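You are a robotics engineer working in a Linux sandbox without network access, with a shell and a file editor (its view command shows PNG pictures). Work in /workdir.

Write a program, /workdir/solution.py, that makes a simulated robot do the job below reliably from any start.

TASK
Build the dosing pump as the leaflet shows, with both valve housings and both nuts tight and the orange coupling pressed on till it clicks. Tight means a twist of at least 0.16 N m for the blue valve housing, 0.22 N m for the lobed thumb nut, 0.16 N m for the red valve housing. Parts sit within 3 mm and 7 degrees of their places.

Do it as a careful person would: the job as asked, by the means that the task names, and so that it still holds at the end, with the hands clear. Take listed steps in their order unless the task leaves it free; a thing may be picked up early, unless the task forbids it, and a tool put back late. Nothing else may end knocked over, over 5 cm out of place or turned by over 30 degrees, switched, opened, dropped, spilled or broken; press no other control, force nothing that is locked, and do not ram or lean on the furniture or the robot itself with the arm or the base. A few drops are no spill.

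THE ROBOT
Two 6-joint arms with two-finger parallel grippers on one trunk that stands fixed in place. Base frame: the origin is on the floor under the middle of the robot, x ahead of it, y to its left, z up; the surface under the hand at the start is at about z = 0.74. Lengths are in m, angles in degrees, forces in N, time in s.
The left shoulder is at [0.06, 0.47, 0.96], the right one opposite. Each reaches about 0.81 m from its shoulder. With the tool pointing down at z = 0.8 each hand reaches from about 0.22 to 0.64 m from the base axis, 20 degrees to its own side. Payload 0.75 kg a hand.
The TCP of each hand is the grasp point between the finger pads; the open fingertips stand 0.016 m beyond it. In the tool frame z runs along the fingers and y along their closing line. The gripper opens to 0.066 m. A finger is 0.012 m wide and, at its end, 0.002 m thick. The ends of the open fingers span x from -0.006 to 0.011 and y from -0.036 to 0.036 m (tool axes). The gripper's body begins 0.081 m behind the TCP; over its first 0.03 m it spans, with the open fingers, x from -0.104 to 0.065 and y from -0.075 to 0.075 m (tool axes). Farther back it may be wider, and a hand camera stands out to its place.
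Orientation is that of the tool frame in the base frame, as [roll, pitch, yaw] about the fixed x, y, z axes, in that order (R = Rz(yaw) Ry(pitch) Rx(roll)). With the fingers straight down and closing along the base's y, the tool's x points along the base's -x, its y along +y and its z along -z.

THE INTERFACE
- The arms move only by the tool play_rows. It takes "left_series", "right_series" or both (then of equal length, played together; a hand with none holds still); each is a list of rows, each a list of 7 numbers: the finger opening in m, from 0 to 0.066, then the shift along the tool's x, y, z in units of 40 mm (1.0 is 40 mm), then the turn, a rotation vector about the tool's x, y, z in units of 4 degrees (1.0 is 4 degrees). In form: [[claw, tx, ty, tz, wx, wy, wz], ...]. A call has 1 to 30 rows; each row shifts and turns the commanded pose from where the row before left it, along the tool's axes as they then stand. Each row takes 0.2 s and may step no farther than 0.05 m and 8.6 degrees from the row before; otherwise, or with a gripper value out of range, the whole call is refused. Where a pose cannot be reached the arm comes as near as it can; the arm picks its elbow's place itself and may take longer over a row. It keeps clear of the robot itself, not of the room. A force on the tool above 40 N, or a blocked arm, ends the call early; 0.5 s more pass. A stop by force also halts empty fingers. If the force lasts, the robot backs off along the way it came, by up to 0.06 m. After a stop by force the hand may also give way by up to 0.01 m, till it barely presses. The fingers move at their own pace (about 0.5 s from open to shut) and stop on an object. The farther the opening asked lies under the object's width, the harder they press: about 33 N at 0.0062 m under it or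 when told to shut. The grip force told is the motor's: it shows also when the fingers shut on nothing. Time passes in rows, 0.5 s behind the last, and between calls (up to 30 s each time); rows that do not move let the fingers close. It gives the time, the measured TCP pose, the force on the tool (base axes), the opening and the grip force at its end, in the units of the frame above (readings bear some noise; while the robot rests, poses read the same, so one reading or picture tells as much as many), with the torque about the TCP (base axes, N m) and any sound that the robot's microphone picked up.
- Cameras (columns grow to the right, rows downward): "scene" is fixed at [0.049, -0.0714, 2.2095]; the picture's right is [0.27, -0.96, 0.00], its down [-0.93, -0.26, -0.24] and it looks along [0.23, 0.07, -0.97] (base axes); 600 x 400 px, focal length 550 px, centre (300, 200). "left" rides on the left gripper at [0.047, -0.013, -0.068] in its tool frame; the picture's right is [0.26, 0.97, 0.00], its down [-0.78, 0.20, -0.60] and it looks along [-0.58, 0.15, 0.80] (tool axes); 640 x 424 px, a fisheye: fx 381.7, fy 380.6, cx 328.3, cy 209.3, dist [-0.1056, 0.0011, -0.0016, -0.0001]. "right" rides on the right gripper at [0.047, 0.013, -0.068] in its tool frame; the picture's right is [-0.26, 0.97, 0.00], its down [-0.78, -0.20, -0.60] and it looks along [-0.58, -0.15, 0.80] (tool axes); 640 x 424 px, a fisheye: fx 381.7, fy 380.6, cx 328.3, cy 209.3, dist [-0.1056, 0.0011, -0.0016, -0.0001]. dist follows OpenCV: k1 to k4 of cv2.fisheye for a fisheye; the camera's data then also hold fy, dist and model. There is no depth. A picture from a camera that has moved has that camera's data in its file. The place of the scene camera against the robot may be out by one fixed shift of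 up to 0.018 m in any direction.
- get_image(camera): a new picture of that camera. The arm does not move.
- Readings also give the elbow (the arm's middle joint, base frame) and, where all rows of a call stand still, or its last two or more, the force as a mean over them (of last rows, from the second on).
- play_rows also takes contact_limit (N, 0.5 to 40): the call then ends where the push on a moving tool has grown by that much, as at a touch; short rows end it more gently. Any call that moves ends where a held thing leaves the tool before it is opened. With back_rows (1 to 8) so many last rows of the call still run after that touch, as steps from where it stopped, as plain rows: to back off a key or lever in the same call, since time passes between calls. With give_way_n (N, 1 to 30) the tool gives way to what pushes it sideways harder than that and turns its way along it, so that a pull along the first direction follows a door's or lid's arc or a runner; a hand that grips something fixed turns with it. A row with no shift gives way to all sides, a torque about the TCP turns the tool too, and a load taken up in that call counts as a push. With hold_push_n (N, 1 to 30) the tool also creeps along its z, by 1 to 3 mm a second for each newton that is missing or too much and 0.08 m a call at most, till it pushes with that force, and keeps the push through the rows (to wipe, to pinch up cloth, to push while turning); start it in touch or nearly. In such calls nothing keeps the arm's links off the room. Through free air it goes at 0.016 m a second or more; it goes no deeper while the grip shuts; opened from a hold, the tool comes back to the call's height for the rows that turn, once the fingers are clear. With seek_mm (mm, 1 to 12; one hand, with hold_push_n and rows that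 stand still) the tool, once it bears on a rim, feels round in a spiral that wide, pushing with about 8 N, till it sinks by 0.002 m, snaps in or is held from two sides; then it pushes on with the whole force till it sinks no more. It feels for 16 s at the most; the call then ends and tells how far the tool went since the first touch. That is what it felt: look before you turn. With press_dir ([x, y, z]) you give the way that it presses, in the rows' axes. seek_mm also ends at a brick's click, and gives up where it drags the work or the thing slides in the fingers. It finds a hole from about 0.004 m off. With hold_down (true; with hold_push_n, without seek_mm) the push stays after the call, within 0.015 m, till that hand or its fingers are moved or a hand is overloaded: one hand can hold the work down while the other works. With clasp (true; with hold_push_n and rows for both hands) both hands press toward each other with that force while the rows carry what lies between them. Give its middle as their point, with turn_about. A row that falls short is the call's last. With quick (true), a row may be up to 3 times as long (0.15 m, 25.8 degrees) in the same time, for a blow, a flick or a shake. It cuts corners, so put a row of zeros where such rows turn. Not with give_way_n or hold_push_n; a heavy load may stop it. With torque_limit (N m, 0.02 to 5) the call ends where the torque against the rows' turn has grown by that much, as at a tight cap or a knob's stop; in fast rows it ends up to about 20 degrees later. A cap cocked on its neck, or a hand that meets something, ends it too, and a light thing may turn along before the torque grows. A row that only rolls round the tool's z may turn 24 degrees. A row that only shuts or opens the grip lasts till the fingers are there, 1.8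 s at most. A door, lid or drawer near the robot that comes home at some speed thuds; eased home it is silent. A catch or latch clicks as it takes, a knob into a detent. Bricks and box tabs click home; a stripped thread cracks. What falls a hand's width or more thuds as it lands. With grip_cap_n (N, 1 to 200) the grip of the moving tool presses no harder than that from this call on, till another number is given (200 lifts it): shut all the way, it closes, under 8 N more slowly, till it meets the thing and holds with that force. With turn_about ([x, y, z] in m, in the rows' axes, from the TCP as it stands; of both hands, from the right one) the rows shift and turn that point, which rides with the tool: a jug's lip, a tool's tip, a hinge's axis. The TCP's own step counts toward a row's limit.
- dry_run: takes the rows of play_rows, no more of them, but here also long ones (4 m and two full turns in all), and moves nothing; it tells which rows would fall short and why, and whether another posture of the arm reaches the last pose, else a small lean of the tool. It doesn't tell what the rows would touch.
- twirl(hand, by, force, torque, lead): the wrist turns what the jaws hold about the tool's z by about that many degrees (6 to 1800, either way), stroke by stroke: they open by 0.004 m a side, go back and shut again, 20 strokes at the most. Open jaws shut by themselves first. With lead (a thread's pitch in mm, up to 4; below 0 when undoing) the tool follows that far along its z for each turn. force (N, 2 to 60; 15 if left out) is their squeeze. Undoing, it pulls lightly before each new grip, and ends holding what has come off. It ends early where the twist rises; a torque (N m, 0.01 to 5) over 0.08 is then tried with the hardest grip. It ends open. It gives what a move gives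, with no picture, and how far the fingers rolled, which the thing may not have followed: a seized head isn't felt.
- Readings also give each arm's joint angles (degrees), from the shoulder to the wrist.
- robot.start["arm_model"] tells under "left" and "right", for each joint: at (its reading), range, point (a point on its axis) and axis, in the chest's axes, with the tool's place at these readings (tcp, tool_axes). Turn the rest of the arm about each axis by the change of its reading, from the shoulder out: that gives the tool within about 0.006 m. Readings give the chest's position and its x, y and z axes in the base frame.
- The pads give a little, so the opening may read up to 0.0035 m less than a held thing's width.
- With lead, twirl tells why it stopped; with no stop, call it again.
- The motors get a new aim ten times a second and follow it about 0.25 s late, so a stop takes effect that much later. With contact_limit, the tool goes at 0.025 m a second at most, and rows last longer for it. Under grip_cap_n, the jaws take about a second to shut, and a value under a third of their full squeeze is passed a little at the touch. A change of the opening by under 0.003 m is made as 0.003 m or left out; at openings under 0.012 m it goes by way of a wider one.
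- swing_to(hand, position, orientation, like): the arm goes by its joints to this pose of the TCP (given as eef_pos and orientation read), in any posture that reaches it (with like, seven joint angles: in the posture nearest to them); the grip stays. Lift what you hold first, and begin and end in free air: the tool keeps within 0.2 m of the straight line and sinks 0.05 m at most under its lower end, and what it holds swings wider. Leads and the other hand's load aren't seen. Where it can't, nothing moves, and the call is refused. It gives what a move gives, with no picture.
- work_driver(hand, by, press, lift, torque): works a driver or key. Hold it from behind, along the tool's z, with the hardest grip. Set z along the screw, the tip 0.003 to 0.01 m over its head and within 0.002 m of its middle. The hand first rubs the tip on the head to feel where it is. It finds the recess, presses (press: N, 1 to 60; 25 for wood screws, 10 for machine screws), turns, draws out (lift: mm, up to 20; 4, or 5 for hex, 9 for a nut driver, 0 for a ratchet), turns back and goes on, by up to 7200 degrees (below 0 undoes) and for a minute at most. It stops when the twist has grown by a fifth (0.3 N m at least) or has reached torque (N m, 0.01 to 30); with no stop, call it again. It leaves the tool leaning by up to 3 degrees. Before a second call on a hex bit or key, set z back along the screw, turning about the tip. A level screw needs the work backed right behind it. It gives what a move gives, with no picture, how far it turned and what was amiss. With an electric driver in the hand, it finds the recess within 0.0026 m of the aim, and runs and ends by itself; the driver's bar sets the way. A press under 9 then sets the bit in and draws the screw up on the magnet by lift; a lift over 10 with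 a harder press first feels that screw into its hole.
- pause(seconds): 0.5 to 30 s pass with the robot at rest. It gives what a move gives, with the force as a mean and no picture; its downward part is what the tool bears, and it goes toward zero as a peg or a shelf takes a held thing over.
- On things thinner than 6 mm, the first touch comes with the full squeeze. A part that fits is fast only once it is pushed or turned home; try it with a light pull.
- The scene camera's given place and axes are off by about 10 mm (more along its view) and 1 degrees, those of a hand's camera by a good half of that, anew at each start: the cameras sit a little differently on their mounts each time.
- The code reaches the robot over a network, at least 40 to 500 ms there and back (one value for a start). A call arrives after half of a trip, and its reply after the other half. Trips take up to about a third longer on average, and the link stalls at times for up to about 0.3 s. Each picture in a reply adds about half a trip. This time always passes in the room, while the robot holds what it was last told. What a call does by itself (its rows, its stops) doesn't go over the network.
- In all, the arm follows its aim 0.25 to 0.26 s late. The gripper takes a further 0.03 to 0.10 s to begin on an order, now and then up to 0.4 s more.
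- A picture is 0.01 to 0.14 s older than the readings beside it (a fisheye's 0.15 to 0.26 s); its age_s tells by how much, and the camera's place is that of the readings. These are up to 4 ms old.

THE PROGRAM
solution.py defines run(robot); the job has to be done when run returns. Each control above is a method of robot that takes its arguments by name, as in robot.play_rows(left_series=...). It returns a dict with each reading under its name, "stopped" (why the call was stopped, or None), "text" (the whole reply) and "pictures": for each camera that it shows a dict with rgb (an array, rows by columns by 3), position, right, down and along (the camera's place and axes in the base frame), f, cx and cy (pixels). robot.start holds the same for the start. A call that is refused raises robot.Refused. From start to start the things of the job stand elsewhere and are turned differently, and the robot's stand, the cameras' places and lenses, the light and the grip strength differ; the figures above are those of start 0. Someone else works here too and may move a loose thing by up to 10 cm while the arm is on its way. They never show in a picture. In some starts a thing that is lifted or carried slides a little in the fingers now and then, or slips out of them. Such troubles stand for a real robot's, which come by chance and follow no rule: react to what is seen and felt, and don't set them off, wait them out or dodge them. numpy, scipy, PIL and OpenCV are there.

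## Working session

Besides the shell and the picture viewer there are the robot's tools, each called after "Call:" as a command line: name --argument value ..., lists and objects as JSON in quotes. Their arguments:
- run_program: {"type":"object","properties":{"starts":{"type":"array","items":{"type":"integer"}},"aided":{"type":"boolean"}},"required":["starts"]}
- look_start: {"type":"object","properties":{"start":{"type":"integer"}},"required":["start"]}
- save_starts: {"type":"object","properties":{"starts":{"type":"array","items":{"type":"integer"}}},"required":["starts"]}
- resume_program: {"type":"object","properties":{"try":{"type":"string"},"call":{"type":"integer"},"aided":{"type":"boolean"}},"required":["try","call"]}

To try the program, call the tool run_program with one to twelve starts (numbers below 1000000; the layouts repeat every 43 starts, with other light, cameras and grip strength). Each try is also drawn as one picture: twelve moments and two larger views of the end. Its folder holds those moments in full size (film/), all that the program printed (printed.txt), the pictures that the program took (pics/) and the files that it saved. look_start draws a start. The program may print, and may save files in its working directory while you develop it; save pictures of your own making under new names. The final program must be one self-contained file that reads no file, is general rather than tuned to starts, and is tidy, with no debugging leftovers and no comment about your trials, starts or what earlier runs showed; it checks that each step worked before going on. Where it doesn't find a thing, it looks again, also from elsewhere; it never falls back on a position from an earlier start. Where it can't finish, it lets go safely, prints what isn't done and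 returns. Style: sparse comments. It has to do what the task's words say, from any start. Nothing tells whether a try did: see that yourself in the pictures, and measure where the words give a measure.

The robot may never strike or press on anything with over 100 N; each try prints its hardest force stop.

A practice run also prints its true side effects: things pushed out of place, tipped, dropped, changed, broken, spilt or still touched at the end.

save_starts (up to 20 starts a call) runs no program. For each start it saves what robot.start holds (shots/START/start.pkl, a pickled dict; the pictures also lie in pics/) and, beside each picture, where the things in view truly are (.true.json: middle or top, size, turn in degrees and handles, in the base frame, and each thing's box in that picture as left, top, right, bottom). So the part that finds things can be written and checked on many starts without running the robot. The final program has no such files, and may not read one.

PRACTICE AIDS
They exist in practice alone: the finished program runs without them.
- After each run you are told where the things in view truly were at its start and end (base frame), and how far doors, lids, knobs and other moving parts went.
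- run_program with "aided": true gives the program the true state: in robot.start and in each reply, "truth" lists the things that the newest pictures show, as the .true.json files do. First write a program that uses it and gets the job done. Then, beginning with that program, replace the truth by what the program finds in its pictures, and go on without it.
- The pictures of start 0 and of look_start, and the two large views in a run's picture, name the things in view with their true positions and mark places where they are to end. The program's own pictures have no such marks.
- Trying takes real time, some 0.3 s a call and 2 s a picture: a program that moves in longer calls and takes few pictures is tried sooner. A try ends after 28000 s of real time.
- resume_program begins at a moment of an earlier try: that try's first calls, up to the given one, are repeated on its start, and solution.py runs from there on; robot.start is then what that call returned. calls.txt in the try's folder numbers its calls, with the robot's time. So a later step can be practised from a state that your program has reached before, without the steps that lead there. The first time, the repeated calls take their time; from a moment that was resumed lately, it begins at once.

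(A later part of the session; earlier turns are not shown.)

```bash
cd /workdir; cat src/g_plan.py; sed -n 1,260p src/h_job.py
```

```text
# ---------------------------------------------------------------- planning

SCREWED = ('blue', 'red', 'nut')
TILTS = np.arange(7) * 7.2 * DEG
AZIMUTHS = np.arange(-180, 180, 12) * DEG
SEAL_WALL, TIP = 19.9, np.array([4.5, 0, 16])
# kind: width where it is gripped, height of the pads above its foot, squeeze in N
GRIPS = {'seat': (24.4, 13.5, 25), 'ball': (16, 9, 12), 'cage': (24.2, 15, 16), 'blue': (41.5, 33, 25),
         'red': (41.5, 33, 25), 'seal': (5.3, 4, 15), 'barrel': (43, 58, 18), 'piston': (11.7, 102, 30),
         'gland': (23.6, 25, 25), 'yoke': (42.4, 5, 30), 'spacer': (20.2, 5.5, 22), 'nut': (33.6, 18, 40),
         'sleeve': (22, 12, 20), 'coupling': (22, 11, 33), 'boss': (33.4, 8.5, 33)}


def is_lying(pose):
    return abs(pose[2, 2]) < 0.5


def plain(body):
    """The thing's pose, less the turn of a nut's lobes."""
    return frame(body.pose[:3, 3]) if body.kind == 'nut' and lean(body.pose) < 0.5 else body.pose


def pad(kind, pitch=0.0):
    """The middle of the grip in the tool's axes; for what is screwed it lies on the wrist's axis."""
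    if kind == 'seal':
        return np.array([7.0 * (pitch >= 0), 0, 14])
    if abs(pitch) > 45 * DEG and kind in SCREWED:
        return np.array([4.0, 0, 10])
    return np.array([0.5 if kind in SCREWED else 4.0 if pitch >= 0 else 1.5, 0, 12])


def gripping(kind, pitch, aside=0.0):
    """The tool's pose in a thing's own axes, with the fingers pitched against its axis."""
    axes, middle = pointing(np.pi / 2 * (kind == 'yoke'), pitch), pad(kind, pitch)
    lowest = (9.5 if kind == 'seat' else 2) + ((middle - PAD_CORNERS) @ axes[2]).max()
    return frame(np.array([0, aside, max(GRIPS[kind][1], lowest)]) - axes @ middle, axes)


def grasp_pose(body, azimuth, tilt):
    return frame(body.pose[:3, 3], rot_z(azimuth)) @ gripping(body.kind, tilt)


def grips_of(kind):
    """The pitches and offsets with which a thing may be gripped."""
    pitches = np.r_[np.arange(-25, 25) * 7.2, 46.8, 54] * DEG
    return list(product(pitches, (SEAL_WALL, -SEAL_WALL) if kind == 'seal' else (0,)))


def hover(kind, pose):
    """How far above the grasp the fingertips are well clear of the thing."""
    shape, height = SHAPES[kind], max(GRIPS[kind][1], 6)
    return 26 + (shape.radius if is_lying(pose) else shape.height - height if pose[2, 2] > 0 else height)


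def pose_cost(arm, T, room, points, rise):
    """How awkward it is to come down onto T from so far above."""
    if T[2, 2] > -0.35 or abs(T[2, 1]) > 0.45:
        return np.inf
    low = arm.solve(T)
    high = None if low is None else arm.solve(shifted(T, rise * UP))
    if high is None or apply(T, points)[:, 2].min() < TABLE + 1.5:
        return np.inf
    kept = room.clearance(T, points)
    if kept < 3:
        return np.inf
    both = np.array([low, high]) / DEG
    tight = (np.maximum(45 - both[:, 2].min(), 0) / 12) ** 2 + (np.maximum(28 - both[:, 4].min(), 0) / 9) ** 2
    tight += (np.maximum(both[:, 4].max() - 108, 0) / 9) ** 2 + (np.maximum(abs(both[0, 5]) - 130, 0) / 25) ** 2
    return 22 / kept + tight + (abs(both[:, 3]).max() / 55) ** 2 + abs(both[0, 5]) / 250


class Site:
    """A pose in which a thing is taken or set down; lift is how far above it the way is clear of all."""

    def __init__(self, kind, pose, room, lift=None, shunned=()):
        self.kind, self.pose, self.room, self.shunned, self.on_base = kind, pose, room, shunned, lift is not None
        self.rise = lift + 22 if self.on_base else hover(kind, pose)
        self.points = hand_points(min(GRIPS[kind][0] + (8 if self.on_base else 20), OPEN))
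        self.tables = {}

    def among(self, room):
        site = copy(self)
        site.room, site.tables = room, {}
        return site

    def best(self, arm, grip):
        """The cost and the best way round, for a tool that lies at grip in the thing's axes."""
        spins = (0, np.pi) if self.kind == 'yoke' else AZIMUTHS
        tools = [self.pose @ frame(R=rot_z(spin)) @ grip for spin in spins]
        costs = np.array([pose_cost(arm, T, self.room, self.points, self.rise) for T in tools])
        for other, axes in self.shunned:
            costs += [3 * (other is arm and length(rotvec(T[:3, :3] @ axes.T)) < 0.6) for T in tools]
        if self.on_base and self.kind in SCREWED:
            ahead = np.array([np.roll(costs, k) for k in range(12)])
            costs = ahead[:5].max(0) + 0.25 * (np.maximum.accumulate(ahead) > 12).sum(0)
        T = tools[costs.argmin()]
        slant = ((np.pi - lean(T)) / (40 * DEG)) ** 2 + (T[2, 1] / 0.3) ** 2 + (max(T[2, 0], 0) / 0.4) ** 2
        return costs.min() + slant, spins[costs.argmin()]

    def table(self, arm):
        """The cost and the best way round for each grip."""
        if arm not in self.tables:
            self.tables[arm] = np.array([self.best(arm, gripping(self.kind, *grip)) for grip in grips_of(self.kind)])
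        return self.tables[arm]

    def ease(self, arms):
        """The cost of the best grip, or of the first that is good enough."""
        least = np.inf
        for grip, arm in product(sorted(grips_of(self.kind), key=lambda grip: abs(grip[0] - 0.2)), arms):
            least = min(least, self.best(arm, gripping(self.kind, *grip))[0])
            if least < 9:
                break
        return least


class Move:
    """The best arm and grip to bring a thing from one site to another."""

    def __init__(self, arms, start, site):
        costs = np.array([start.table(arm)[:, 0] + (1.5 if site.on_base else 1) * site.table(arm)[:, 0] for arm in arms])
        a, k = np.unravel_index(costs.argmin(), costs.shape)
        self.cost, self.arm, self.site = costs[a, k], arms[a], site
        pitch, aside = grips_of(site.kind)[k]
        self.grip = frame(R=rot_z(start.table(self.arm)[k, 1])) @ gripping(site.kind, pitch, aside)
        self.pad = pad(site.kind, pitch)


def free_spots(room, body, toward, sides):
    """Open places on the bench that suit the arms on these sides and the way on toward a point."""
    space = cv2.distanceTransform(np.uint8(room.maps[0] == TABLE), cv2.DIST_L2, 5) * CELL - body.shape.radius
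    P = np.mgrid[230:640:8, -420:421:8].reshape(2, -1).T.astype(float)
    P = P[space[cell(P)] > 16]
    cost = 60 / np.minimum(space[cell(P)], 60) + length(P - toward[:2]) / 400
    for side in sides:
        cost += (np.maximum(length(P - [60, np.copysign(470, side)]) - 470, 0) / 70) ** 2
    spots = []
    for p in P[np.argsort(cost)]:
        if all(length(p - other) > 60 for other in spots):
            spots.append(p)
            yield p


def open_sites(room, body, toward, sides):
    """Sites on the bench at which the thing could stand, and those at which it could lie."""
    spots = list(islice(free_spots(room, body, toward, sides), 5))
    yaws = np.arange(0, 180, 45 if body.kind == 'yoke' else 180) * DEG
    return ([Site(body.kind, standing(p, yaw), room) for p in spots for yaw in yaws],
            [Site(body.kind, lying(body.kind, p, yaw * DEG), room) for p in spots[:3] for yaw in range(0, 360, 45)])


def first_move(arms, body, start, goal, room, direct=True):
    """The first of the moves that bring a thing to the goal, by way of open places in the room if need be."""
    best = Move(arms, start, goal)
    if direct and best.cost < 14:
        return best
    options, onward = [best] * direct, {goal: 0}
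    for sites in open_sites(room, body, goal.pose[:3, 3], (body.middle[1], goal.pose[1, 3])):
        for site in sites + sites:
            onward[site] = min(Move(arms, site, to).cost * (1 if to is goal else 0.5) + cost + 5
                               for to, cost in onward.items() if to is not site)
        for site in sites:
            options.append(Move(arms, start, site))
            options[-1].cost = options[-1].cost / 2 + min(onward[site], np.inf if direct else 60)
        if min((move.cost for move in options), default=np.inf) < 27 or lean(body.pose) < 0.5:
            break
    return min((move for move in options if move.cost < np.inf), key=lambda move: move.cost, default=None)


def turnable(arm, body, tilt, room, azimuths):
    points = hand_points(GRIPS[body.kind][0] + 9)
    return np.array([pose_cost(arm, grasp_pose(body, a, tilt), room, points, 20) < 12 for a in azimuths])


def first_stroke(arm, body, room):
    """How far the hand can turn the thing on from the grip it has."""
    free = turnable(arm, body, arm.tilt, room, arm.azimuth - np.arange(5, 200, 5) * DEG)
    return max(np.cumprod(free).sum(), 6) * 5 * DEG


def best_stroke(arms, body, room):
    """The arm, tilt, first azimuth and angle that turn the thing farthest in one grip."""
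    found = []
    for arm in arms:
        around = heading(body.middle - arm.shoulder) + np.arange(120, -121, -5) * DEG
        for tilt in TILTS:
            runs, count = ndimage.label(turnable(arm, body, tilt, room, around))
            for run in (around[runs == k + 1] for k in range(count)):
                worth = min(len(run), 30 + len(run) / 4) / (1 + (tilt / (22 * DEG)) ** 2)
                found.append((worth, arm, tilt, run[0], run[0] - run[-1]))
    found = [f for f in found if f[4] > 15 * DEG]
    if not found:
        raise Trouble(f'no room to turn the {NAMES[body.kind]}')
    return max(found, key=lambda f: f[0])[1:]


def press_pose(body, azimuth, tilt):
    """The shut fingertips on the thing's top."""
    axes = pointing(azimuth, tilt)
    return frame(apply(body.pose, body.shape.height * UP) - axes @ TIP, axes)


def best_press(arms, body, room):
    points = hand_points(0)
    cost, arm, way = min(((pose_cost(arm, press_pose(body, *way), room, points, 20) + (way[1] / (8 * DEG)) ** 2, arm, way)
                          for arm in arms for way in product(AZIMUTHS, TILTS[:5])), key=lambda c: c[0])
    if cost == np.inf:
        raise Trouble(f'no way to press on the {NAMES[body.kind]}')
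    return arm, way


# ---------------------------------------------------------------- the job

def note(*a):
    pass


def snap(*a):
    pass


# In the leaflet's order. kind: its places along the base, and the height of its foot where it is let go,
# where the close fit begins, and where it clears all that is below.
PORTS, RODS = (PORT_Y, -PORT_Y), (ROD_Y, -ROD_Y)
STEPS = {'seat': (PORTS, 33, PORT_TOP, PORT_TOP), 'ball': (PORTS, 51, 49.5, 54), 'cage': (PORTS, 49.3, 53.5, 65),
         'blue': ((PORT_Y,), 35, PORT_TOP, 73), 'red': ((-PORT_Y,), 35, PORT_TOP, 73),
         'seal': ((0,), 41.5, 37.5, BOSS_TOP), 'barrel': ((0,), 36, BOSS_TOP, BOSS_TOP),
         'piston': ((0,), BOSS_TOP, 110, 110), 'gland': ((0,), 102.5, 173, 173), 'yoke': ((0,), 118, ROD_TOP, 173),
         'spacer': (RODS, 128, ROD_TOP, ROD_TOP), 'nut': (RODS, 146.3, ROD_TOP, ROD_TOP),
         'sleeve': ((0,), 136.5, 173, 173), 'coupling': ((0,), 166, 173, 173)}
# Where the things end that fall, are screwed or are pressed into place from there.
RESTS = {'ball': 48.1, 'seal': 28, 'blue': 29, 'red': 29, 'nut': 139.3, 'coupling': 161}
# How far above its place a thing may be let go, where that is more than the errors of measuring.
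SLACK = {'piston': 10, 'yoke': 6, 'spacer': 6, 'sleeve': 6, 'nut': 2.4}
KINDS, FASTENED = list(STEPS), SCREWED + ('coupling',)
PITCH = {'blue': 2.0, 'red': 2.0, 'nut': 1.25}
# Twists as the motors read them, with room for their friction.
NEAR_TIGHT, TIGHT = 0.22, {'blue': 0.44, 'red': 0.44, 'nut': 0.5}
# The first nut stops this short of its spacer, or it would tip the yoke.
FIRST_NUT = 1750 * DEG


def grips(arm, body):
    width = GRIPS[body.kind][0]
    return arm.opening > max(width - 8, 0.4 * width)


def laden(arm, opening):
    """Points on the hand and on what it holds."""
    return np.vstack([hand_points(opening)] + ([apply(arm.grasp, arm.held.shape.corners)] if arm.held else []))


def turn_since(arm, azimuth):
    return (azimuth - arm.azimuth + 0.5) % (2 * np.pi) - 0.5


class Bench:
    """What stands where, and the looking that keeps this up to date."""

    def __init__(self, robot):
        self.arms = [Arm(robot, name) for name in ('left', 'right')]
        self.loose, self.fitted, self.base = [], [], None
        self.ground = np.full(CELLS, TABLE, np.float32)
        self.origin, self.missed, self.strays, self.taken = None, [], [], []

    @property
    def bodies(self):
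        return self.loose + self.fitted + [self.base] * (self.base is not None)

    def around(self, *without):
        return [b for b in self.bodies if b not in without]

    def room(self, *without):
        return Room(self.ground, self.around(*without))

    def spot(self, y, z):
        return self.base.pose @ frame((0, y, z))

    def look(self, arm):
        """A picture; things whose places show bare in it are noted as strays."""
        view = arm.look()
        for body in self.loose:
            if body is not arm.held and body not in self.strays and Patch(view, body).gone:
                note('  STRAY', body.kind, body.middle.round()); snap('stray', view, self.bodies)
                self.strays.append(body)
        return view

    def go(self, arm, T, opening=0):
        """Travels to the tool pose T through free air, with the other arm out of the way, and opens the fingers there."""
        for other in self.arms:
            if other is not arm and abs(other.joints - other.home()).max() > 5 * DEG:
                self.travel(other, other.true_at(other.home()))
        arm.asked = min(arm.asked, opening or OPEN)
        self.travel(arm, T)
        if opening > arm.asked:
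            arm.grip(opening)

    def travel(self, arm, T):
        if not arm.drive(self.room(arm.held).route(arm, T, laden(arm, arm.opening)), rest=1):
            raise Trouble('the arm was stopped on its way')

    def survey(self):
        """Calibrates both arms and finds the parts, looking again from elsewhere while some are missing."""
        views = []
        for arm in self.arms:
            arm.drive([arm.home()])
        for variant in range(3):
            for arm in self.arms:
                for T in arm.survey_poses(variant):
                    arm.drive([arm.solve(T)], rest=3)
                    views.append(arm.look())
                arm.drive([arm.home()])
            found = calibrate(self.arms, views)
            note('survey', len(found), [(b.kind, round(b.score, 2)) for b in found if b.score < 0.5])
            if len(found) == sum(count for count, _ in STOCK.values()):
                break
        self.ground = clutter(bare_mat(views), found)
        self.loose = [b for b in found if b.kind != 'base']
        self.base = next((b for b in found if b.kind == 'base'), None)
        if self.base is None:
            raise Trouble('the base is not to be seen')
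        self.origin = self.base.pose
        for body in self.loose:
            self.refine(views, body)

    def refine(self, views, body):
        """Fits a thing on the bench to its edges; tells how well they agree."""
        views = sorted(views, key=lambda view: -Patch(view, body).weight)[:4]

        def support(pose):
            return np.mean([Sight.of(v, Body(body.kind, pose), 2.5, self.around(body)).support(pose) for v in views])

        def barb(pose):
            p = apply(pose, np.linspace(54, 66, 7)[:, None] * UP)
            return np.mean([1 - v.pick(v.colour['mat'], v.project(p)).mean() for v in views])

        if is_lying(body.pose):
            other = lying(body.kind, apply(body.pose, 25 * UP), heading(-body.pose[:, 2]))
            body.pose = max((body.pose, other), key=barb)
        doubt = FLAT * [0.4, 0.4, 1, 1, 1, 1 if body.kind in ('nut', 'yoke', 'red') else 1e-3]
        spins = np.arange(0, 72, 12) * DEG if body.kind == 'nut' else [0]
        probes = [Body(body.kind, body.pose @ frame(R=rot_z(spin))) for spin in spins]
        for probe in probes:
            fit(views, probe, doubt, self.around(body), (8, 4, 2.5))
        body.pose = max((probe.pose for probe in probes), key=support)
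        return support(body.pose)

    def confirm(self, view, body, span):
        """Fits a thing on the bench to one close picture; tells how well they agree."""
        turns = {'nut': np.arange(-36, 36, 9), 'yoke': np.arange(-6, 7, 2)}.get(body.kind, [0])
        turns = np.arange(-12, 13, 4) if is_lying(body.pose) else np.array(turns)
        doubt = np.array([4, 4, 0.01, 1e-4, 1e-4, 0.2 if len(turns) > 1 else 1e-4])
        support, _, body.pose = match(view, body, self.bodies, doubt, span, turns * DEG)
        return support

    def lose(self, body):
        self.missed.append(body)
        self.loose = [b for b in self.loose if b is not body]
        self.strays += [body] * (body not in self.strays)

    def lookouts(self, near):
        """Arms and poses to search from: first about a point, then all over the bench."""
        arms = sorted(self.arms, key=lambda arm: length(near - arm.shoulder))
        for turn in (0, 60, -60):
            for arm, tilt in product(arms, (0, 15, 30)):
                axes = pointing(heading(near - arm.shoulder) + turn * DEG, tilt * DEG)
                T = frame(np.r_[near[:2], 955] + (70 + 3 * tilt) * unit(axes[:, 0] * [1, 1, 0]), axes)
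                if arm.solve(T) is not None:
                    yield arm, T
                    break
        for variant, arm in product(range(2), arms):
            for T in arm.survey_poses(variant):
                yield arm, T

    def look_for(self, kind, near, known):
        """Searches for a thing that is not where it was thought to be."""
        views = []
        for arm, T in self.lookouts(near):
            try:
                self.go(arm, T, 0 if arm.held else OPEN)
            except Trouble:
                continue
            views.append(arm.look())
            views[-1].cover(known)
            snap('for', views[-1], known)
            for body in search(views, [kind], known):
                fooled = sum(b.kind == kind and not apart(b, body) for b in self.missed) > 1
                note('  found', kind, len(views), body.middle.round(), 'score %.2f' % body.score, fooled)
                if not fooled and (len(views) > 1 or body.score > 0.6):
                    self.refine(views, body)
                    return body
        raise Trouble(f'no {NAMES[kind]} is to be seen')

    def move_base(self, pose):
        for body in self.fitted:
            body.pose = pose @ inv(self.base.pose) @ body.pose
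        self.base.pose = pose

    def pump(self):
        """The base and the parts that stand firmly on it as one thing, and all the other things."""
        firm = [b for b in self.fitted if b.kind not in ('ball', 'seal', 'nut', 'coupling')]
        level = standing(self.base.pose[:3, 3], heading(self.base.pose[:, 0]))
        return Body('base', level, joined(self.base, firm)), self.around(self.base, *firm)

    def locate(self, view):
        """Follows the base, which may slide; tells by how many edge points it shows, or 0 if that is in doubt."""
        support, count, pose = match(view, *self.pump(), np.array([3, 3, 0.8, 0.002, 0.002, 0.02]), 11, np.arange(-3, 4) * 1.3 * DEG)
        note('  base support %.2f n %d' % (support, count), gap(self.base.pose, pose)[:3].round(1), 'z %.1f yaw %.1f' % (pose[2, 3] - TABLE, heading(pose[:, 0]) / DEG))
        if support < 0.42 + 12 / (count + 1):
            return 0
        self.move_base(pose)
        return count

    def glances(self, arm, view, body, others):
        """This picture, then two from poses near by at which the most of the thing should show."""
        yield view
        opening, options, used = 0 if arm.held else OPEN, [], [view.tool]
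        room, points = self.room(arm.held), laden(arm, opening or arm.opening)
        P = apply(body.pose, body.shape.outline(apply(inv(body.pose), view.eye), 3)[0])
        for x, y, z, turn in product((-45, 0, 45), (-90, -45, 0, 45, 90), (15, 60), (-30, 0, 30)):
            T = shifted(swung(view.tool, view.tool[:3, 3], turn * DEG), rot_z(arm.azimuth) @ [x, y, z])
            if arm.solve(T) is not None and room.clearance(T, points) >= 12:
                screens = [Body(b.kind, T @ arm.grasp) if b is arm.held else b for b in others]
                options.append((view.moved(T).shows(P, screens).sum() / (150 + length(np.array([x, y, z, turn]))), T))
        for _, T in sorted(options, key=front, reverse=True)[:20]:
            if len(used) < 3 and all(length(gap(T, other)[:3]) > 40 for other in used):
                with suppress(Trouble):
                    self.go(arm, T, opening)
                    used.append(T)
                    yield self.look(arm)

    def find_base(self, arm, view):
        """Makes sure of the base, from aside where it is hidden; tells whether this view was enough."""
        counts = []
        for seen in self.glances(arm, view, *self.pump()):
            counts.append(self.locate(seen))
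            snap('base', seen, self.bodies)
            if counts[-1] > 110:
                break
        if not any(counts):
            self.strays.append(self.base)
            raise Trouble('the base is not where it was')
        return len(counts) == 1

    def find_strays(self):
        self.taken, self.strays = [], [b for b in self.strays if b not in self.fitted]
        self.loose = [b for b in self.loose if b not in self.strays]
        while self.strays:
            stray = self.strays.pop()
            if stray is self.base:
                pose = self.look_for('base', stray.middle, self.loose).pose
                self.origin = pose @ frame(R=rot_z(np.pi * (pose[:2, 0] @ stray.pose[:2, 0] < 0)))
                self.move_base(self.origin)
            else:
                with suppress(Trouble):
                    self.loose.append(self.look_for(stray.kind, stray.middle, self.bodies))

    def gauge(self, view, body):
        """How far above its place a fitted thing shows, and how well its edges agree there."""
        found = []
        for rise in (0, 2, -2, 4, 6, 8, 11, 14, 17, 20):
            probe = Body(body.kind, shifted(body.pose, rise * UP))
            doubt = np.array([0.5, 0.5, 1.5, 0.002, 0.002, 0.1])
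            sight = fit([view], probe, doubt, self.around(body), (6, 4, 2.5))[0]
            found.append((sight.support(probe.pose) - 0.004 * rise, probe.pose))
        support, pose = max(found, key=lambda f: f[0])
        note('  gauge', body.kind, 'support %.2f' % support, gap(body.pose, pose)[:3].round(1), 'z %.1f' % (pose[2, 3] - self.base.pose[2, 3]), 'own %.2f' % Patch(view, body).own)
        return pose[2, 3] - body.pose[2, 3], support


class Job(Bench):
```

```bash
cd /workdir; sed -n 261,744p src/h_job.py; cat dev/m.py
```

```text
    def __init__(self, robot):
        super().__init__(robot)
        self.todo = {kind: list(step[0]) for kind, step in STEPS.items()}

    # Taking and carrying

    def pick(self, body, move):
        arm, (width, _, squeeze) = move.arm, GRIPS[body.kind]
        for _ in range(3):
            self.go(arm, shifted(plain(body) @ move.grip, hover(body.kind, body.pose) * UP), min(width + 20, OPEN))
            view, was = self.look(arm), body.pose
            support, score = self.confirm(view, body, 7 if body.kind == 'piston' else 12), Patch(view, body).score
            note('  look', body.kind, 'support %.2f' % support, 'patch %.2f' % score, gap(was, body.pose)[:2].round(1), 'tilt %.0f' % (arm.tilt / DEG), (arm.joints / DEG).round())
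            if support < (0.25 if score > 0.6 else 0.36):
                snap('gone', view, self.bodies)
                self.lose(body)
                raise Trouble(f'the {NAMES[body.kind]} is no longer there')
            if length(gap(was, body.pose)[:2]) < 6:
                break
        goal = plain(body) @ move.grip
        body.tried.append((arm, goal[:3, :3]))
        arm.approach(goal, move.pad)
        note('  approach', len(arm.trace), arm.trace[-1]); arm.trace = []
        if length(gap(arm.pose, goal)[:3]) > 5:
            raise Trouble(f'the fingers did not get round the {NAMES[body.kind]}')
        arm.grip(0, grip_cap_n=squeeze)
        view, was = self.look(arm), body.pose
        support = self.confirm(view, body, 3)
        arm.traced = Traced(view, body, self.around(body))
        arm.hold(body, view.tool)
        arm.first_grasp = arm.grasp
        note('  shut %.1f' % arm.opening, arm.reply[arm.name + '_gripper_force'], 'support %.2f' % support, gap(was, body.pose)[:2].round(1), apply(arm.grasp, [0, 0, GRIPS[body.kind][1]]).round(1))
        snap('shut', view, self.bodies)
        arm.rise(25)
        self.check_hold(arm)

    def check_hold(self, arm):
        """Finds how the held thing sits in the fingers now."""
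        view, body = self.look(arm), arm.held
        if not grips(arm, body):
            snap('lost', view, self.bodies)
            raise Trouble(f'the {NAMES[body.kind]} is not in the fingers')
        hinge = frame(apply(view.tool, pad(body.kind)), rot_z(arm.azimuth) @ rot([np.arcsin(view.tool[2, 1]), 0, 0]))
        most = body.shape.height - GRIPS[body.kind][1] + 4
        favour, support, body.pose = track(view, Body(body.kind, body.pose, arm.traced), self.around(body), hinge, most)
        d = gap(arm.grasp, inv(view.tool) @ body.pose)
        note('  hold %.1f' % arm.opening, 'n', len(arm.traced.P), 'support %.2f fav %.2f' % (support, favour), d[:3].round(1), (d[3:] / DEG).round(1), 'est lean %.1f foot' % (lean(body.pose) / DEG), body.pose[:3, 3].round(1))
        if favour > 0.24 or support < 0.5:
            snap('slid', view, self.bodies)
        arm.hold(body, view.tool)
        return view

    def let_go(self, arm, body):
        arm.held = None
        arm.relax()
        arm.grip(GRIPS[body.kind][0] + 9)

    def goal(self, arm, site):
        """The thing's pose at the site that suits the hand's grip on it, and how far short of it the fingers get."""
        for short in (0, 1.5, 3, 4.5, 6):
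            cost, spin = site.best(arm, shifted(inv(arm.grasp), short * site.pose[2, :3]))
            if cost < np.inf:
                return site.pose @ frame(R=rot_z(spin)), short
        raise Trouble(f'the {NAMES[arm.held.kind]} sits badly in the fingers')

    def set_down(self, arm, site):
        body, (goal, _) = arm.held, self.goal(arm, site)
        self.go(arm, shifted(goal, 25 * UP) @ inv(arm.grasp))
        view, there = self.check_hold(arm), Body(body.kind, goal)
        P = np.vstack([at_height(ring(r) + there.middle[:2], TABLE) for r in np.arange(6, body.shape.radius + 14, 4)])
        bare = view.pick(view.colour['mat'], view.project(P[view.shows(P, self.bodies)]))
        note('  bare %.2f of %d' % (bare.mean() if len(bare) else -1, len(bare)))
        if (~bare).sum() < 0.2 * len(bare) + 8:
            arm.approach(shifted(goal, UP) @ inv(arm.grasp), arm.grasp[:3, 3], 2.5); arm.trace = []
            arm.press(1, rows=3)
        note('  touch', where(self, arm, goal))
        off = gap(goal, arm.pose @ arm.grasp)[:3]
        if off[2] > 6:
            snap('taken', view, self.bodies)
            self.taken.append(there)
            arm.rise(25)
            raise Trouble(f'the place for the {NAMES[body.kind]} is not free')
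        body.pose = shifted(goal, off * [1, 1, 0])
        self.let_go(arm, body)
        arm.rise(hover(body.kind, body.pose))

    def put_back(self, arm):
        body = arm.held
        room = Room(self.ground, self.around(body) + self.taken)
        for site in sum(open_sites(room, body, body.middle, [arm.side]), []):
            if site.best(arm, shifted(inv(arm.grasp), 4 * site.pose[2, :3]))[0] < 30:
                return self.set_down(arm, site)
        raise Trouble(f'no room to put the {NAMES[body.kind]} down')

    def drag_base(self, shift):
        boss = Body('boss', self.spot(0, DECK))
        for _ in range(4):
            site = self.start(boss, self.room())
            if not self.unblock(site):
                break
        move = Move(self.arms, site, site)
        if move.cost == np.inf:
            raise Trouble('the base cannot be gripped')
        arm, (width, _, squeeze) = move.arm, GRIPS['boss']
        for _ in range(2):
            self.go(arm, shifted(self.spot(0, DECK) @ move.grip, 30 * UP), width + 16)
            if self.find_base(arm, self.look(arm)):
                break
        arm.approach(self.spot(0, DECK) @ move.grip, move.pad); arm.trace = []
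        arm.grip(0, grip_cap_n=squeeze)
        start = arm.pose
        if grips(arm, boss):
            arm.tow(shift)
        note('DRAG', shift.round(), arm.name, arm.opening, gap(start, arm.pose)[:3].round(1), arm.force)
        self.move_base(shifted(self.base.pose, gap(start, arm.pose)[:3] * [1, 1, 0]))
        self.let_go(arm, boss)
        arm.rise(30)
        self.find_base(arm, self.look(arm))

    # Choosing what to take, and making room

    def foreseen(self, kind):
        """The parts on the base as they will be when the things of this kind have been fitted."""
        return [Body(k, self.spot(y, STEPS[k][1])) for k in KINDS[:KINDS.index(kind) + 1] for y in self.todo[k]]

    def site(self, kind, y, room):
        _, home, _, clear = STEPS[kind]
        return Site(kind, self.spot(y, home), room, clear - home)

    def start(self, body, room):
        return Site(body.kind, plain(body), room, shunned=body.tried)

    def ease(self, body, others):
        return self.start(body, Room(self.ground, others)).ease(self.arms)

    def ease_at(self, body, kind):
        """How hard the thing will be to get at during the step for this kind."""
        waiting = [b for b in self.loose if b is not body and KINDS.index(b.kind) >= KINDS.index(kind)]
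        return self.ease(body, waiting + self.around(*self.loose) + self.foreseen(kind))

    def relay(self, body, move):
        note('RELAY', body.kind, move.arm.name, 'cost %.1f' % move.cost, 'at', body.middle.round(), 'to', move.site.pose[:3, 3].round(), 'lean %.0f' % (lean(move.site.pose) / DEG))
        self.pick(body, move)
        self.set_down(move.arm, move.site)
        body.tried = []

    def stow(self, body, *shunned):
        """Moves a thing to an open place, neither before the base nor by the shunned; tells whether there was a way."""
        goal = self.site(body.kind, STEPS[body.kind][0][0], self.room(*self.loose, *self.fitted))
        kept_free = [Body('base', self.origin @ frame((-x, 0, 0))) for x in (0, 60, 120)]
        room = Room(self.ground, self.bodies + self.foreseen(body.kind) + kept_free + list(shunned))
        move = first_move(self.arms, body, self.start(body, self.room(body)), goal, room, False)
        if move:
            self.relay(body, move)
        return move is not None

    def unblock(self, site, *without):
        """Moves the loose thing that is most in the hand's way at a site; tells whether one was."""
        def ease(*gone):
            return site.among(self.room(*without, *gone)).ease(self.arms)

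        now = ease()
        if now < 13 or not ease(*self.loose) < now - 4:
            return False
        near = sorted((b for b in self.loose if b not in without), key=lambda b: length(b.middle - site.pose[:3, 3]))[:6]
        near.sort(key=lambda b: (ease(b), -ease(*(other for other in self.loose if other is not b))))
        return any(self.stow(b) for b in near[:3])

    def make_way(self, body):
        """Moves a neighbour, or else the bare base, that keeps the hand from a thing."""
        if self.ease(body, self.around(*self.loose)) < np.inf:
            return self.unblock(self.start(body, self.room(body)), body)
        if not self.todo['seal']:
            return False
        options, bench = [], Room(self.ground, [body])
        for size, angle in product((20, 35, 50, 65), np.arange(90, 271, 22.5) * DEG):
            shift = size * rot_z(angle)[:, 0]
            way = [Body('base', shifted(self.base.pose, t * shift)) for t in (0.5, 1)]
            if not bench.meets(way):
                swept = Room(np.zeros_like(self.ground), way)
                blockers = [b for b in self.loose if b is not body and swept.meets([b])]
                cost = self.ease(body, way[1:] + self.fitted) + size / 20 + 3 * len(blockers)
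                options.append((cost, shift, way, blockers))
        cost, shift, way, blockers = min(options, key=front, default=(np.inf, None, None, None))
        if cost == np.inf or not all(self.stow(b, *way) for b in blockers):
            return False
        self.drag_base(shift)
        self.stow(body)
        return True

    def clear_ahead(self, kind):
        """Moves the parts to open places that would be hard to get at once the pump has grown by this step."""
        for body in list(self.loose):
            for _ in range(3):
                if self.ease_at(body, body.kind) < 13:
                    break
                now = self.ease(body, self.around(body))
                if any(self.ease_at(body, k) < now - 1 for k in KINDS[KINDS.index(kind):KINDS.index(body.kind) + 1]):
                    break
                if self.stow(body) or now < np.inf or not self.make_way(body):
                    break
        back = gap(self.base.pose, self.origin)[:3] * [1, 1, 0]
        if length(back) > 36 and self.todo['seal']:
            self.drag_base(back - 25 * unit(back))

    def fetch(self, kind):
        """Picks up a thing of this kind, handing it across the bench if need be; tells the move and its place."""
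        places = self.todo[kind]
        for _ in range(8):
            if not any(b.kind == kind for b in self.loose):
                self.loose.append(self.look_for(kind, self.base.middle, self.bodies))
            stock = [b for b in self.loose if b.kind == kind]
            starts, sites = [self.start(b, self.room(b)) for b in stock], [self.site(kind, y, self.room(*stock)) for y in places]
            cost = np.array([[min(Move(self.arms, start, site).cost, 25) for site in sites] for start in starts])
            i, j = min(zip(*linear_sum_assignment(cost)), key=lambda pair: cost[pair])
            body = stock[i]
            if cost[i, j] > 14 and self.unblock(sites[j], body):
                continue
            move = first_move(self.arms, body, starts[i], sites[j], self.room(body))
            if move is None:
                if not self.make_way(body):
                    break
            elif move.site is sites[j]:
                note('MOVE', kind, move.arm.name, 'cost %.1f' % move.cost, 'at', body.middle.round(), 'to', move.site.pose[:3, 3].round())
                self.pick(body, move)
                return move, places[j]
            else:
                self.relay(body, move)
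        raise Trouble(f'no way to bring the {NAMES[kind]} to its place')

    # Fitting

    def insert(self, arm, place, short):
        """Lowers the held thing into its place on the base."""
        kind = arm.held.kind
        _, home, entry, clear = STEPS[kind]

        def tool_at(z, aside=(0, 0)):
            return shifted(self.base.pose @ place, np.r_[aside, z - home]) @ inv(arm.grasp)

        top = clear + 16
        self.go(arm, tool_at(top))
        for aside in ((0, 0), (0, 0), (1.3, 0), (0, 1.3), (-1.3, 0), (0, -1.3))[:6 if kind in SCREWED else 4]:
            view, before = self.check_hold(arm), self.base.pose
            if not self.find_base(arm, view) or length(gap(before, self.base.pose)[:2]) > 8:
                self.go(arm, tool_at(top))
                self.check_hold(arm)
            slid = gap(*(T @ frame(GRIPS[kind][1] * UP) for T in (arm.first_grasp, arm.grasp)))
            if length(slid[:3]) > 7 or length(slid[3:]) > 9 * DEG:
                raise Trouble(f'the {NAMES[kind]} has slid in the fingers')
            for z in sorted({clear, entry}, reverse=True):
                if z < top:
                    ok = arm.approach(tool_at(z + 2, aside), arm.grasp[:3, 3], 0.8)
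                    note('  approach', ok, len(arm.trace), where(self, arm, self.base.pose @ place)); arm.trace = []
            if not grips(arm, arm.held):
                raise Trouble(f'the {NAMES[kind]} is not in the fingers')
            if entry < home or self.lower(arm, shifted(self.base.pose @ place, short * UP), entry - home - short):
                return
            arm.rise(max(entry + 12 - self.level(arm), 12))
            top = self.level(arm) + 4
        raise Trouble(f'the {NAMES[kind]} does not go in')

    def level(self, arm):
        return (arm.pose @ arm.grasp)[2, 3] - self.base.pose[2, 3]

    def lower(self, arm, goal, depth):
        """Pushes lightly down and feels for the way in at a rim; tells whether the thing is in far enough to be let go."""
        def off():
            return gap(goal, arm.pose @ arm.grasp)

        kind = arm.held.kind
        seeks, slack = 0 if kind == 'nut' else 2, SLACK.get(kind, np.clip(depth / 3, 1.6, 2.5))
        while off()[2] > slack:
            before = off()[2]
            arm.press(3, rows=int(np.clip(before / 3 + 4, 4, 16)))
            note('  press', where(self, arm, goal))
            if off()[2] > max(slack, before - 3):
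                if not seeks:
                    return off()[2] < depth - 10
                arm.press(4, seek_mm=3)
                note('  seek', where(self, arm, goal))
                seeks, slack = seeks - 1, max(slack, min(0.75 * depth, 2.8))
            if length(off()[:2]) > (4.5 if off()[2] > depth - 4 else 8):
                return off()[2] < depth - 10
            if off()[2] <= slack:
                view = self.check_hold(arm)
                snap('in', view, self.bodies)
        return True

    def stroke(self, arm, body, angle, near):
        """Turns the gripped thing on, in small steps once it is near tight, and lets go; tells the greatest twist."""
        start, twist, tight = arm.azimuth, 0.0, TIGHT[body.kind]
        if not near:
            options = dict(hold_push_n=3, press_dir=arm.down()) if body.turned < 400 * DEG else {}
            done = arm.swing(body.middle, -angle, rest=2, torque_limit=0.25, **options)
            twist = arm.moment[2] if done else max(arm.moment[2], 0.25)
            note('  stroke %.0f' % (turn_since(arm, start) / DEG), arm.force, arm.moment, '%.1f' % arm.opening)
        if near or twist > NEAR_TIGHT:
            arm.grip(0, grip_cap_n=200)
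            twist, slack = 0.0, 0
            while twist < tight and turn_since(arm, start) < angle - 3 * DEG and slack < 8:
                arm.swing(body.middle, -5 * DEG, rest=2)
                twist, slack = max(twist, arm.moment[2]), (slack + 1) * (arm.moment[2] < 0.15)
                note('  tighten %.1f' % (turn_since(arm, start) / DEG), arm.force, arm.moment, '%.1f' % arm.opening)
            twist *= slack < 8
        body.turned += turn_since(arm, start)
        height = max(STEPS[body.kind][1] - PITCH[body.kind] * body.turned / (2 * np.pi), RESTS[body.kind])
        body.pose = frame(np.r_[body.pose[:2, 3], self.base.pose[2, 3] + height], body.pose[:3, :3])
        self.let_go(arm, body)
        return twist

    def screw(self, body, most=np.inf, near=False):
        """Turns a thing that sits on its thread until it is tight, or has had the most turn that it is to get."""
        (width, _, squeeze), rise = GRIPS[body.kind], hover(body.kind, body.pose)
        arm, tilt, start, angle = best_stroke(self.arms, body, self.room(body))
        note('  strokes', arm.name, tilt / DEG, start / DEG, angle / DEG)
        for azimuth in start - np.arange(0, angle - 10 * DEG, 10 * DEG):
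            with suppress(Trouble):
                self.go(arm, shifted(grasp_pose(body, azimuth, tilt), rise * UP), width + 9)
                break
        else:
            raise Trouble(f'no way to get at the {NAMES[body.kind]}')
        body.tight, limit = False, min(most, body.turned + 3200 * DEG)
        while body.turned < limit - 20 * DEG:
            view = self.look(arm)
            self.locate(view)
            snap('tw', view, self.bodies)
            goal = grasp_pose(body, azimuth, tilt)
            arm.approach(goal, pad(body.kind), 1.4); note('  approach', len(arm.trace), arm.trace[-1]); arm.trace = []
            if length(gap(arm.pose, goal)[:3]) < 5:
                arm.grip(0, grip_cap_n=squeeze)
            if arm.asked > 0 or not grips(arm, body):
                self.let_go(arm, body)
                arm.rise(rise)
                self.inspect(arm, body)
                raise Trouble(f'the fingers did not get round the {NAMES[body.kind]}')
            twist = self.stroke(arm, body, min(angle + azimuth - start, limit - body.turned), near)
            near, body.tight, azimuth = twist > NEAR_TIGHT, twist >= TIGHT[body.kind], start
            if body.tight:
                break
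            arm.swing(body.middle, turn_since(arm, start))
        note('  tight', body.tight, 'after %.0f' % (body.turned / DEG))
        arm.rise(rise)
        self.inspect(arm, body)
        if not body.tight and limit < most:
            raise Trouble(f'the {NAMES[body.kind]} does not get tight')

    def fasten(self, kind):
        """Clicks the coupling on, or tightens; the nuts in turn, until neither gives any more."""
        bodies = [b for b in self.fitted if b.kind == kind]
        if kind == 'coupling':
            return self.click(bodies[0])
        if kind == 'nut' and bodies[0].turned < FIRST_NUT - 30 * DEG and not bodies[0].tight:
            self.screw(bodies[0], FIRST_NUT)
        for k in range(6 * (not self.todo[kind])):
            body = bodies[-1 - k % len(bodies)]
            before = body.turned
            self.screw(body, near=body.tight)
            if len(bodies) == 1 or (k > 0 and body.turned - before < 90 * DEG):
                return

    def click(self, body):
        arm, way = best_press(self.arms, body, self.room(body))
        note('  click', arm.name, np.array(way) / DEG)
        self.go(arm, shifted(press_pose(body, *way), 18 * UP))
        view = self.look(arm)
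        self.locate(view)
        arm.grip(0, grip_cap_n=200)
        arm.approach(shifted(press_pose(body, *way), 1.5 * UP), TIP, 0.8); arm.trace = []
        start = apply(arm.pose, TIP)
        for force in (5, 8, 12, 16, 20, 24, 28, 31, 34, 37, 37, 48, 60):
            done = arm.bear(force, TIP)
            note('  click', force, (apply(arm.pose, TIP) - start).round(1), arm.force, (arm.lag / DEG))
            body.tight = any(sound in arm.reply['text'] for sound in ('snap', 'click'))
            if body.tight or not done or length(apply(arm.pose, TIP) - start) > 11:
                break
        arm.command([arm.joints])
        arm.rise(20)
        arm.grip(OPEN)
        if not body.tight:
            raise Trouble('the coupling does not click')
        body.pose = self.spot(0, RESTS['coupling'])
        self.inspect(arm, body)

    def inspect(self, arm, body):
        """Makes sure that a thing is in its place, from aside too if the first look leaves doubt."""
        high = []
        for view in self.glances(arm, self.look(arm), body, self.around(body)):
            self.locate(view)
            (rise, support), own = self.gauge(view, body), Patch(view, body).own
            snap('done', view, self.bodies)
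            if support > 0.45 and own > 0.2 and rise > 3.5 and body.kind not in SCREWED + ('seal',):
                high.append(rise)
            elif own > (0.15 if body.kind == 'seal' or support > 0.4 else 1 if STOCK[body.kind][1] == 'pale' else 0.5):
                return
        self.fitted.remove(body)
        self.todo[body.kind].append(min(STEPS[body.kind][0], key=lambda y: length(self.spot(y, 0)[:3, 3] - body.middle)))
        if high:
            self.loose.append(Body(body.kind, shifted(body.pose, np.median(high) * UP)))
        else:
            self.lose(body)
        raise Trouble(f'the {NAMES[body.kind]} is not in its place')

    def install(self, kind):
        move, y = self.fetch(kind)
        arm, body = move.arm, move.arm.held
        goal, short = self.goal(arm, move.site)
        place = inv(self.base.pose) @ goal; note('  short', short)
        self.insert(arm, place, short)
        self.loose.remove(body)
        self.fitted.append(body)
        self.todo[kind].remove(y)
        body.pose, arm.held = self.base.pose @ place, None
        if kind in SCREWED:
            self.stroke(arm, body, first_stroke(arm, body, self.room(body)), False)
        else:
            self.let_go(arm, body)
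        if kind in ('ball', 'seal'):
            body.pose = self.spot(y, RESTS[kind])
        arm.rise(hover(kind, body.pose))
        self.inspect(arm, body)

    def recover(self):
        """Frees the hands after a step has failed; what they still hold goes back on the bench."""
        for arm in self.arms:
            body = arm.held
            if body:
                arm.grip(0, rows=4)
                body.pose = arm.pose @ arm.grasp
                if grips(arm, body):
                    self.put_back(arm)
                else:
                    arm.held = None
                    self.lose(body)
            if arm.asked == 0:
                arm.relax()
                arm.grip(arm.opening + 9)
                arm.rise(30)

    def unfinished(self, kind):
        return bool(self.todo[kind]) or (kind in FASTENED and not all(b.tight for b in self.fitted if b.kind == kind))

    def build(self):
        for kind in STEPS:
            failures = 0
            while self.unfinished(kind):
                try:
                    self.recover()
                    self.find_strays()
                    if self.todo[kind]:
                        self.clear_ahead(kind)
                        self.install(kind)
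                    if kind in FASTENED:
                        self.fasten(kind)
                except Trouble as trouble:
                    note('TROUBLE', trouble)
                    failures += 1
                    if failures > 4 or 'to be seen' in str(trouble):
                        raise
            stage(self, kind)

    def withdraw(self):
        try:
            self.recover()
        except Trouble as trouble:
            print(f'While clearing up: {trouble}.')
        for arm in self.arms:
            try:
                self.travel(arm, arm.true_at(arm.home()))
            except Trouble:
                arm.rise(80)


def main(job):
    try:
        if job.base is None:
            job.survey()
            stage(job, 'survey')
        job.build()
        print('The pump is built.')
    except Trouble as trouble:
        print(f'Stopped: {trouble}. Not done:', ', '.join(NAMES[kind] for kind in STEPS if job.unfinished(kind)))
    finally:
        job.withdraw()
def run(robot):
    main(fresh(robot))
```

```bash
cd /workdir; cat dev/kin.py; cat dev/ed.py; cat dev/lg.sh; cat dev/rp.py; ls runs
```

```text
# runs the whole job on an ideal robot, without vision
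from rp import *
import re
BLANK={}
class KArm(Arm):
    def band(s,q): return np.zeros(6)
    def allows(s,p): return True
    def put(s,q):
        s.joints=np.clip(q,JOINT_LOW-4*DEG,JOINT_HIGH+4*DEG); s.read=s.motor_pose(s.joints); s.lag=np.zeros(6); s.force=np.zeros(3); s.moment=np.zeros(3)
        if s.asked>0: s.opening=s.asked
    def command(s,aims,speed=40,rest=0,**o):
        job=s.job
        if len(aims)>1 and not o and s.job.travelling:
            room=job.room(s.held); pts=laden(s,s.opening); path=[s.joints]+list(aims); c=[]
            for a,b in zip(path,path[1:]):
                for q in np.linspace(a,b,int(abs(b-a).max()/(2*DEG))+2): c.append(room.clearance(s.true_at(q),pts))
            inner=np.array(c); free=np.flatnonzero(inner>=5)
            if len(free) and inner[free[0]:free[-1]+1].min()<3: job.log.append('<<graze>>')
        s.put(aims[-1]); return True
    def press(s,*a,**k): pass
    def grip(s,opening,rows=1,**o):
        s.asked=float(np.clip(opening,0,OPEN)); s.opening=s.asked if s.asked>0 else s.job.width
    def bear(s,f,p): s.reply={**s.reply,'text':'snap'}; return True
    def look(s):
        v=BLANK[s.name]; v.arm=s; v.read,v.joints=s.read,s.joints
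        if v.opening!=s.opening: v.opening=s.opening; v.settle()
        v=copy(v); v.locate()
        if s.held: s.held.pose=v.tool@s.grasp
        return v
class P1:
    score=own=1; gone=False
    def __init__(s,*a): pass
sol.Patch=P1; sol.Traced=lambda *a:None; sol.where=lambda *a:''; sol.stage=lambda *a:None
class KJob(Job):
    travelling=False; width=30
    def travel(s,arm,T):
        s.travelling=True
        try: super().travel(arm,T)
        except Trouble as t: s.log.append(f'<{t}>'); raise
        finally: s.travelling=False
    def confirm(s,*a): return 1
    def check_hold(s,arm): return arm.look()
    def locate(s,view):
        b,o=s.pump(); P=apply(b.pose,b.shape.outline(apply(inv(b.pose),view.eye),3*view.scale(b.middle))[0]); n=int(view.shows(P,o).sum()*0.8)
        if n<110: s.log.append(f'n{n}')
        return n*(n>40)
    def gauge(s,*a): return 0,1
    def pick(s,body,move):
        s.width=GRIPS[body.kind][0]
        s.log.append(f"{body.kind}{'' if move.site.on_base else '~' if is_lying(move.site.pose) else '*'}{move.arm.name[0].upper()}{move.cost:.0f}/{np.arctan2(move.grip[:3,2]@np.cross(move.grip[:3,1],UP),-move.grip[2,2])/DEG:.0f}")
        super().pick(body,move)
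    def drag_base(s,d): s.width=33; s.log.append(f'DRAG{d[:2].round()}'); super().drag_base(d)
    def lower(s,arm,goal,depth): arm.approach(goal@inv(arm.grasp),arm.grasp[:3,3]); return True
    def screw(s,body,*a,**k): s.width=GRIPS[body.kind][0]; s.log.append('('); super().screw(body,*a,**k); s.log.append(')')
    def stroke(s,arm,body,angle,near):
        super().stroke(arm,body,angle,False); s.log.append('%.0f'%(angle/DEG)); s.count=getattr(s,'count',0)+1
        if s.log[-2]!='(' and s.log[-2].isdigit(): body.turned=max(body.turned,FIRST_NUT); return 1
        return 0
def load_k(path):
    d=pickle.load(open(path,'rb')); job=KJob.__new__(KJob); job.__dict__.update(d['job']); job.missed=[]; job.log=[]; job.taken=[]
    job.loose=[Body(*b[:2]) for b in d['loose']]; job.fitted=[]; job.base=Body(*d['base'][:2]); job.arms=[]; job.origin=job.base.pose; job.strays=[]
    for st in d['arms']:
        a=KArm.__new__(KArm); a.__dict__.update(st); a.job=job; job.arms.append(a)
        if a.name not in BLANK:
            p=f'/workdir/start0/pics/000_{a.name}'; pic=json.load(open(p+'.json')); pic['rgb']=cv2.imread(p+'.png')[...,::-1].copy(); v=BLANK[a.name]=View(a,pic); v.colour['mat'][:]=True; v.opening=-1
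    job.todo={k:list(v[0]) for k,v in STEPS.items()}
    return job
def play(job,name,full=False):
    t0=time.time(); sol.note=lambda *a:job.log.append(f'<<{a[1]}>>') if a[0]=='TROUBLE' else None
    try: job.build()
    except Trouble as t: job.log.append(f'<<<{t}>>>')
    job.withdraw(); L=job.log
    odd=lambda l:'<' in l or 'DRAG' in l or l[0]=='n' and l[1].isdigit() or (re.search(r'[LR](\d+)/',l) and int(re.search(r'[LR](\d+)/',l)[1])>24) or (l.isdigit() and int(l)<45)
    last=lambda i:[l for l in L[:i] if '/' in l][-1:] 
    print(name,job.origin[:2,3].round(),'%.0fs'%(time.time()-t0),sum('*' in l or '~' in l for l in L),*(L if full else [''.join(last(i))*(l[0] in '<n' or l.isdigit())+':'+l for i,l in enumerate(L) if odd(l)][:14]),flush=True)
def scatter(seed):
    rng=np.random.default_rng(seed); job=load_k(f'sv{rng.integers(20)}.pkl'); old=job.loose; job.loose=[]
    b=job.base.middle; ok=cv2.distanceTransform(np.uint8(job.room().maps[0]==TABLE),cv2.DIST_L2,5)*CELL
    for o in sorted(old,key=lambda o:-o.shape.radius):
        while True:
            p=np.array([max(b[0]+rng.uniform(-190,225),207),b[1]*0.5+rng.uniform(-440,440)])
            r=o.shape.radius if o.kind!='red' else 40; far=min(length(p-[60,470]),length(p-[60,-470]))
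            if far>730 or ok[cell(p)]<r+16: continue
            if any(length(q.middle[:2]-p)<r+(q.shape.radius if q.kind!='red' else 40)+20 for q in job.loose): continue
            if o.kind in('yoke','piston','barrel','gland','nut') and far>700 or o.kind=='yoke' and length(p-[60,-470])>560: continue
            break
        job.loose.append(Body(o.kind,lying('red',p,rng.uniform(0,6.28)) if o.kind=='red' else standing(p,rng.uniform(-1.5,1.5) if o.kind=='yoke' else 0)))
    return job
if __name__=='__main__':
    for s in sys.argv[1:]:
        if s[0]=='s': play(scatter(int(s[1:].rstrip('f'))),s,s[-1]=='f')
        else: play(load_k(f'sv{s.rstrip("f")}.pkl'),s,s[-1]=='f')
def sub(path,a,b,n=1):
    path='/workdir/src/'+{'a':'a_geometry','b':'b_shapes','c':'c_vision','d':'d_arm','e':'e_find','f':'f_room','g':'g_plan','h':'h_job'}[path]+'.py'
    s=open(path).read(); assert s.count(a)>=1,(path,a); assert n!=1 or s.count(a)==1,('many',a); open(path,'w').write(s.replace(a,b))
def between(path,a,b,new):
    path='/workdir/src/'+{'a':'a_geometry','b':'b_shapes','c':'c_vision','d':'d_arm','e':'e_find','f':'f_room','g':'g_plan','h':'h_job'}[path]+'.py'
    s=open(path).read(); i=s.index(a); j=s.index(b,i+1) if b else len(s); open(path,'w').write(s[:i]+new+s[j:])
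#!/bin/bash
sed -e 's/.press_dir.: \[[^]]*\]//' -e 's/the commanded pose is now the measured one/REBASED/' -e 's/the \(left\|right\) tool went since the first touch/went/' -e 's/it sank and bears again, or is held from two sides/SANK/' -e 's/stopped in row \([0-9]*\) ([a-z]* hand)/stop\1/' -e 's/play_rows //' /workdir/runs/$1/log.txt | cut -c1-${2:-260}
# replays pictures of a run
from fake import *
import json,glob,os,sol
class Run:
    def __init__(s,name):
        s.dir=f'/workdir/runs/{name}'
        pics=sorted([p for p in glob.glob(s.dir+'/pics/*.png') if not p.split('/')[-1].startswith('000')],key=lambda p:int(p.split('/')[-1].split('_')[0]))
        tr=[json.loads(l) for l in open(s.dir+'/truth.jsonl')]
        s.pic={t[0]:p for p,t in zip(pics,tr)}; s.truth={t[0]:t[2] for t in tr}
        s.cks=sorted((pickle.load(open(p,'rb')) for p in glob.glob(s.dir+'/ck_*.pkl')),key=lambda d:d['n'])
        s.log=[l.rstrip('\n') for l in open(s.dir+'/log.txt')]
    def job(s,n,cls=Job):
        d=([c for c in s.cks if c['n']<=n] or s.cks[:1])[-1]; job=cls.__new__(cls); job.__dict__.update(pickle.loads(pickle.dumps(d['job']))); job.missed=[]; job.strays=[]; job.taken=[]
        job.loose=[Body(*b[:2]) for b in d['loose']]; job.fitted=[Body(*b[:2]) for b in d['fitted']]; job.base=Body(*d['base'][:2]); job.arms=[]
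        for st in d['arms']:
            a=Arm.__new__(Arm); a.__dict__.update(st); a.held=None; job.arms.append(a)
        return job
    def view(s,job,n,opening=66):
        p=s.pic[n]; pic=json.load(open(p[:-4]+'.json')); pic['rgb']=cv2.imread(p)[...,::-1].copy(); arm=job.arms['right' in p.split('/')[-1]]
        arm.read=camera_frame(pic)@inv(arm.mount); arm.joints=arm.motor_joints(arm.read); arm.opening=opening
        return View(arm,pic)
002_start0
003_start0
004_start0
005_start0
005_start43
006_start0
007_start0
007_start1
007_start10
007_start11
007_start2
007_start3
007_start4
007_start5
007_start6
007_start7
007_start8
007_start9
008_start0
008_start1
009_start0
010_start0
011_start0
012_start0
013_start0
014_start0
015_start0
016_start0
017_start0
018_start0
019_start0
020_start0
021_start0
022_start0
023_start0
024_start0
025_start0
026_start0
026_start44
027_start44
028_start0
029_start0
030_start0
031_start0
032_start0
032_start43
032_start86
033_start0
034_start1
034_start10
034_start11
034_start12
034_start2
034_start3
034_start4
034_start5
034_start6
034_start7
034_start8
034_start9
035_start0
035_start10
035_start11
035_start13
035_start14
035_start15
035_start16
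035_start17
035_start18
035_start19
035_start7
035_start8
036_start7
037_start7
038_start0
039_start10
039_start11
039_start13
039_start14
039_start15
039_start16
039_start17
039_start18
039_start19
039_start7
039_start8
039_start9
```

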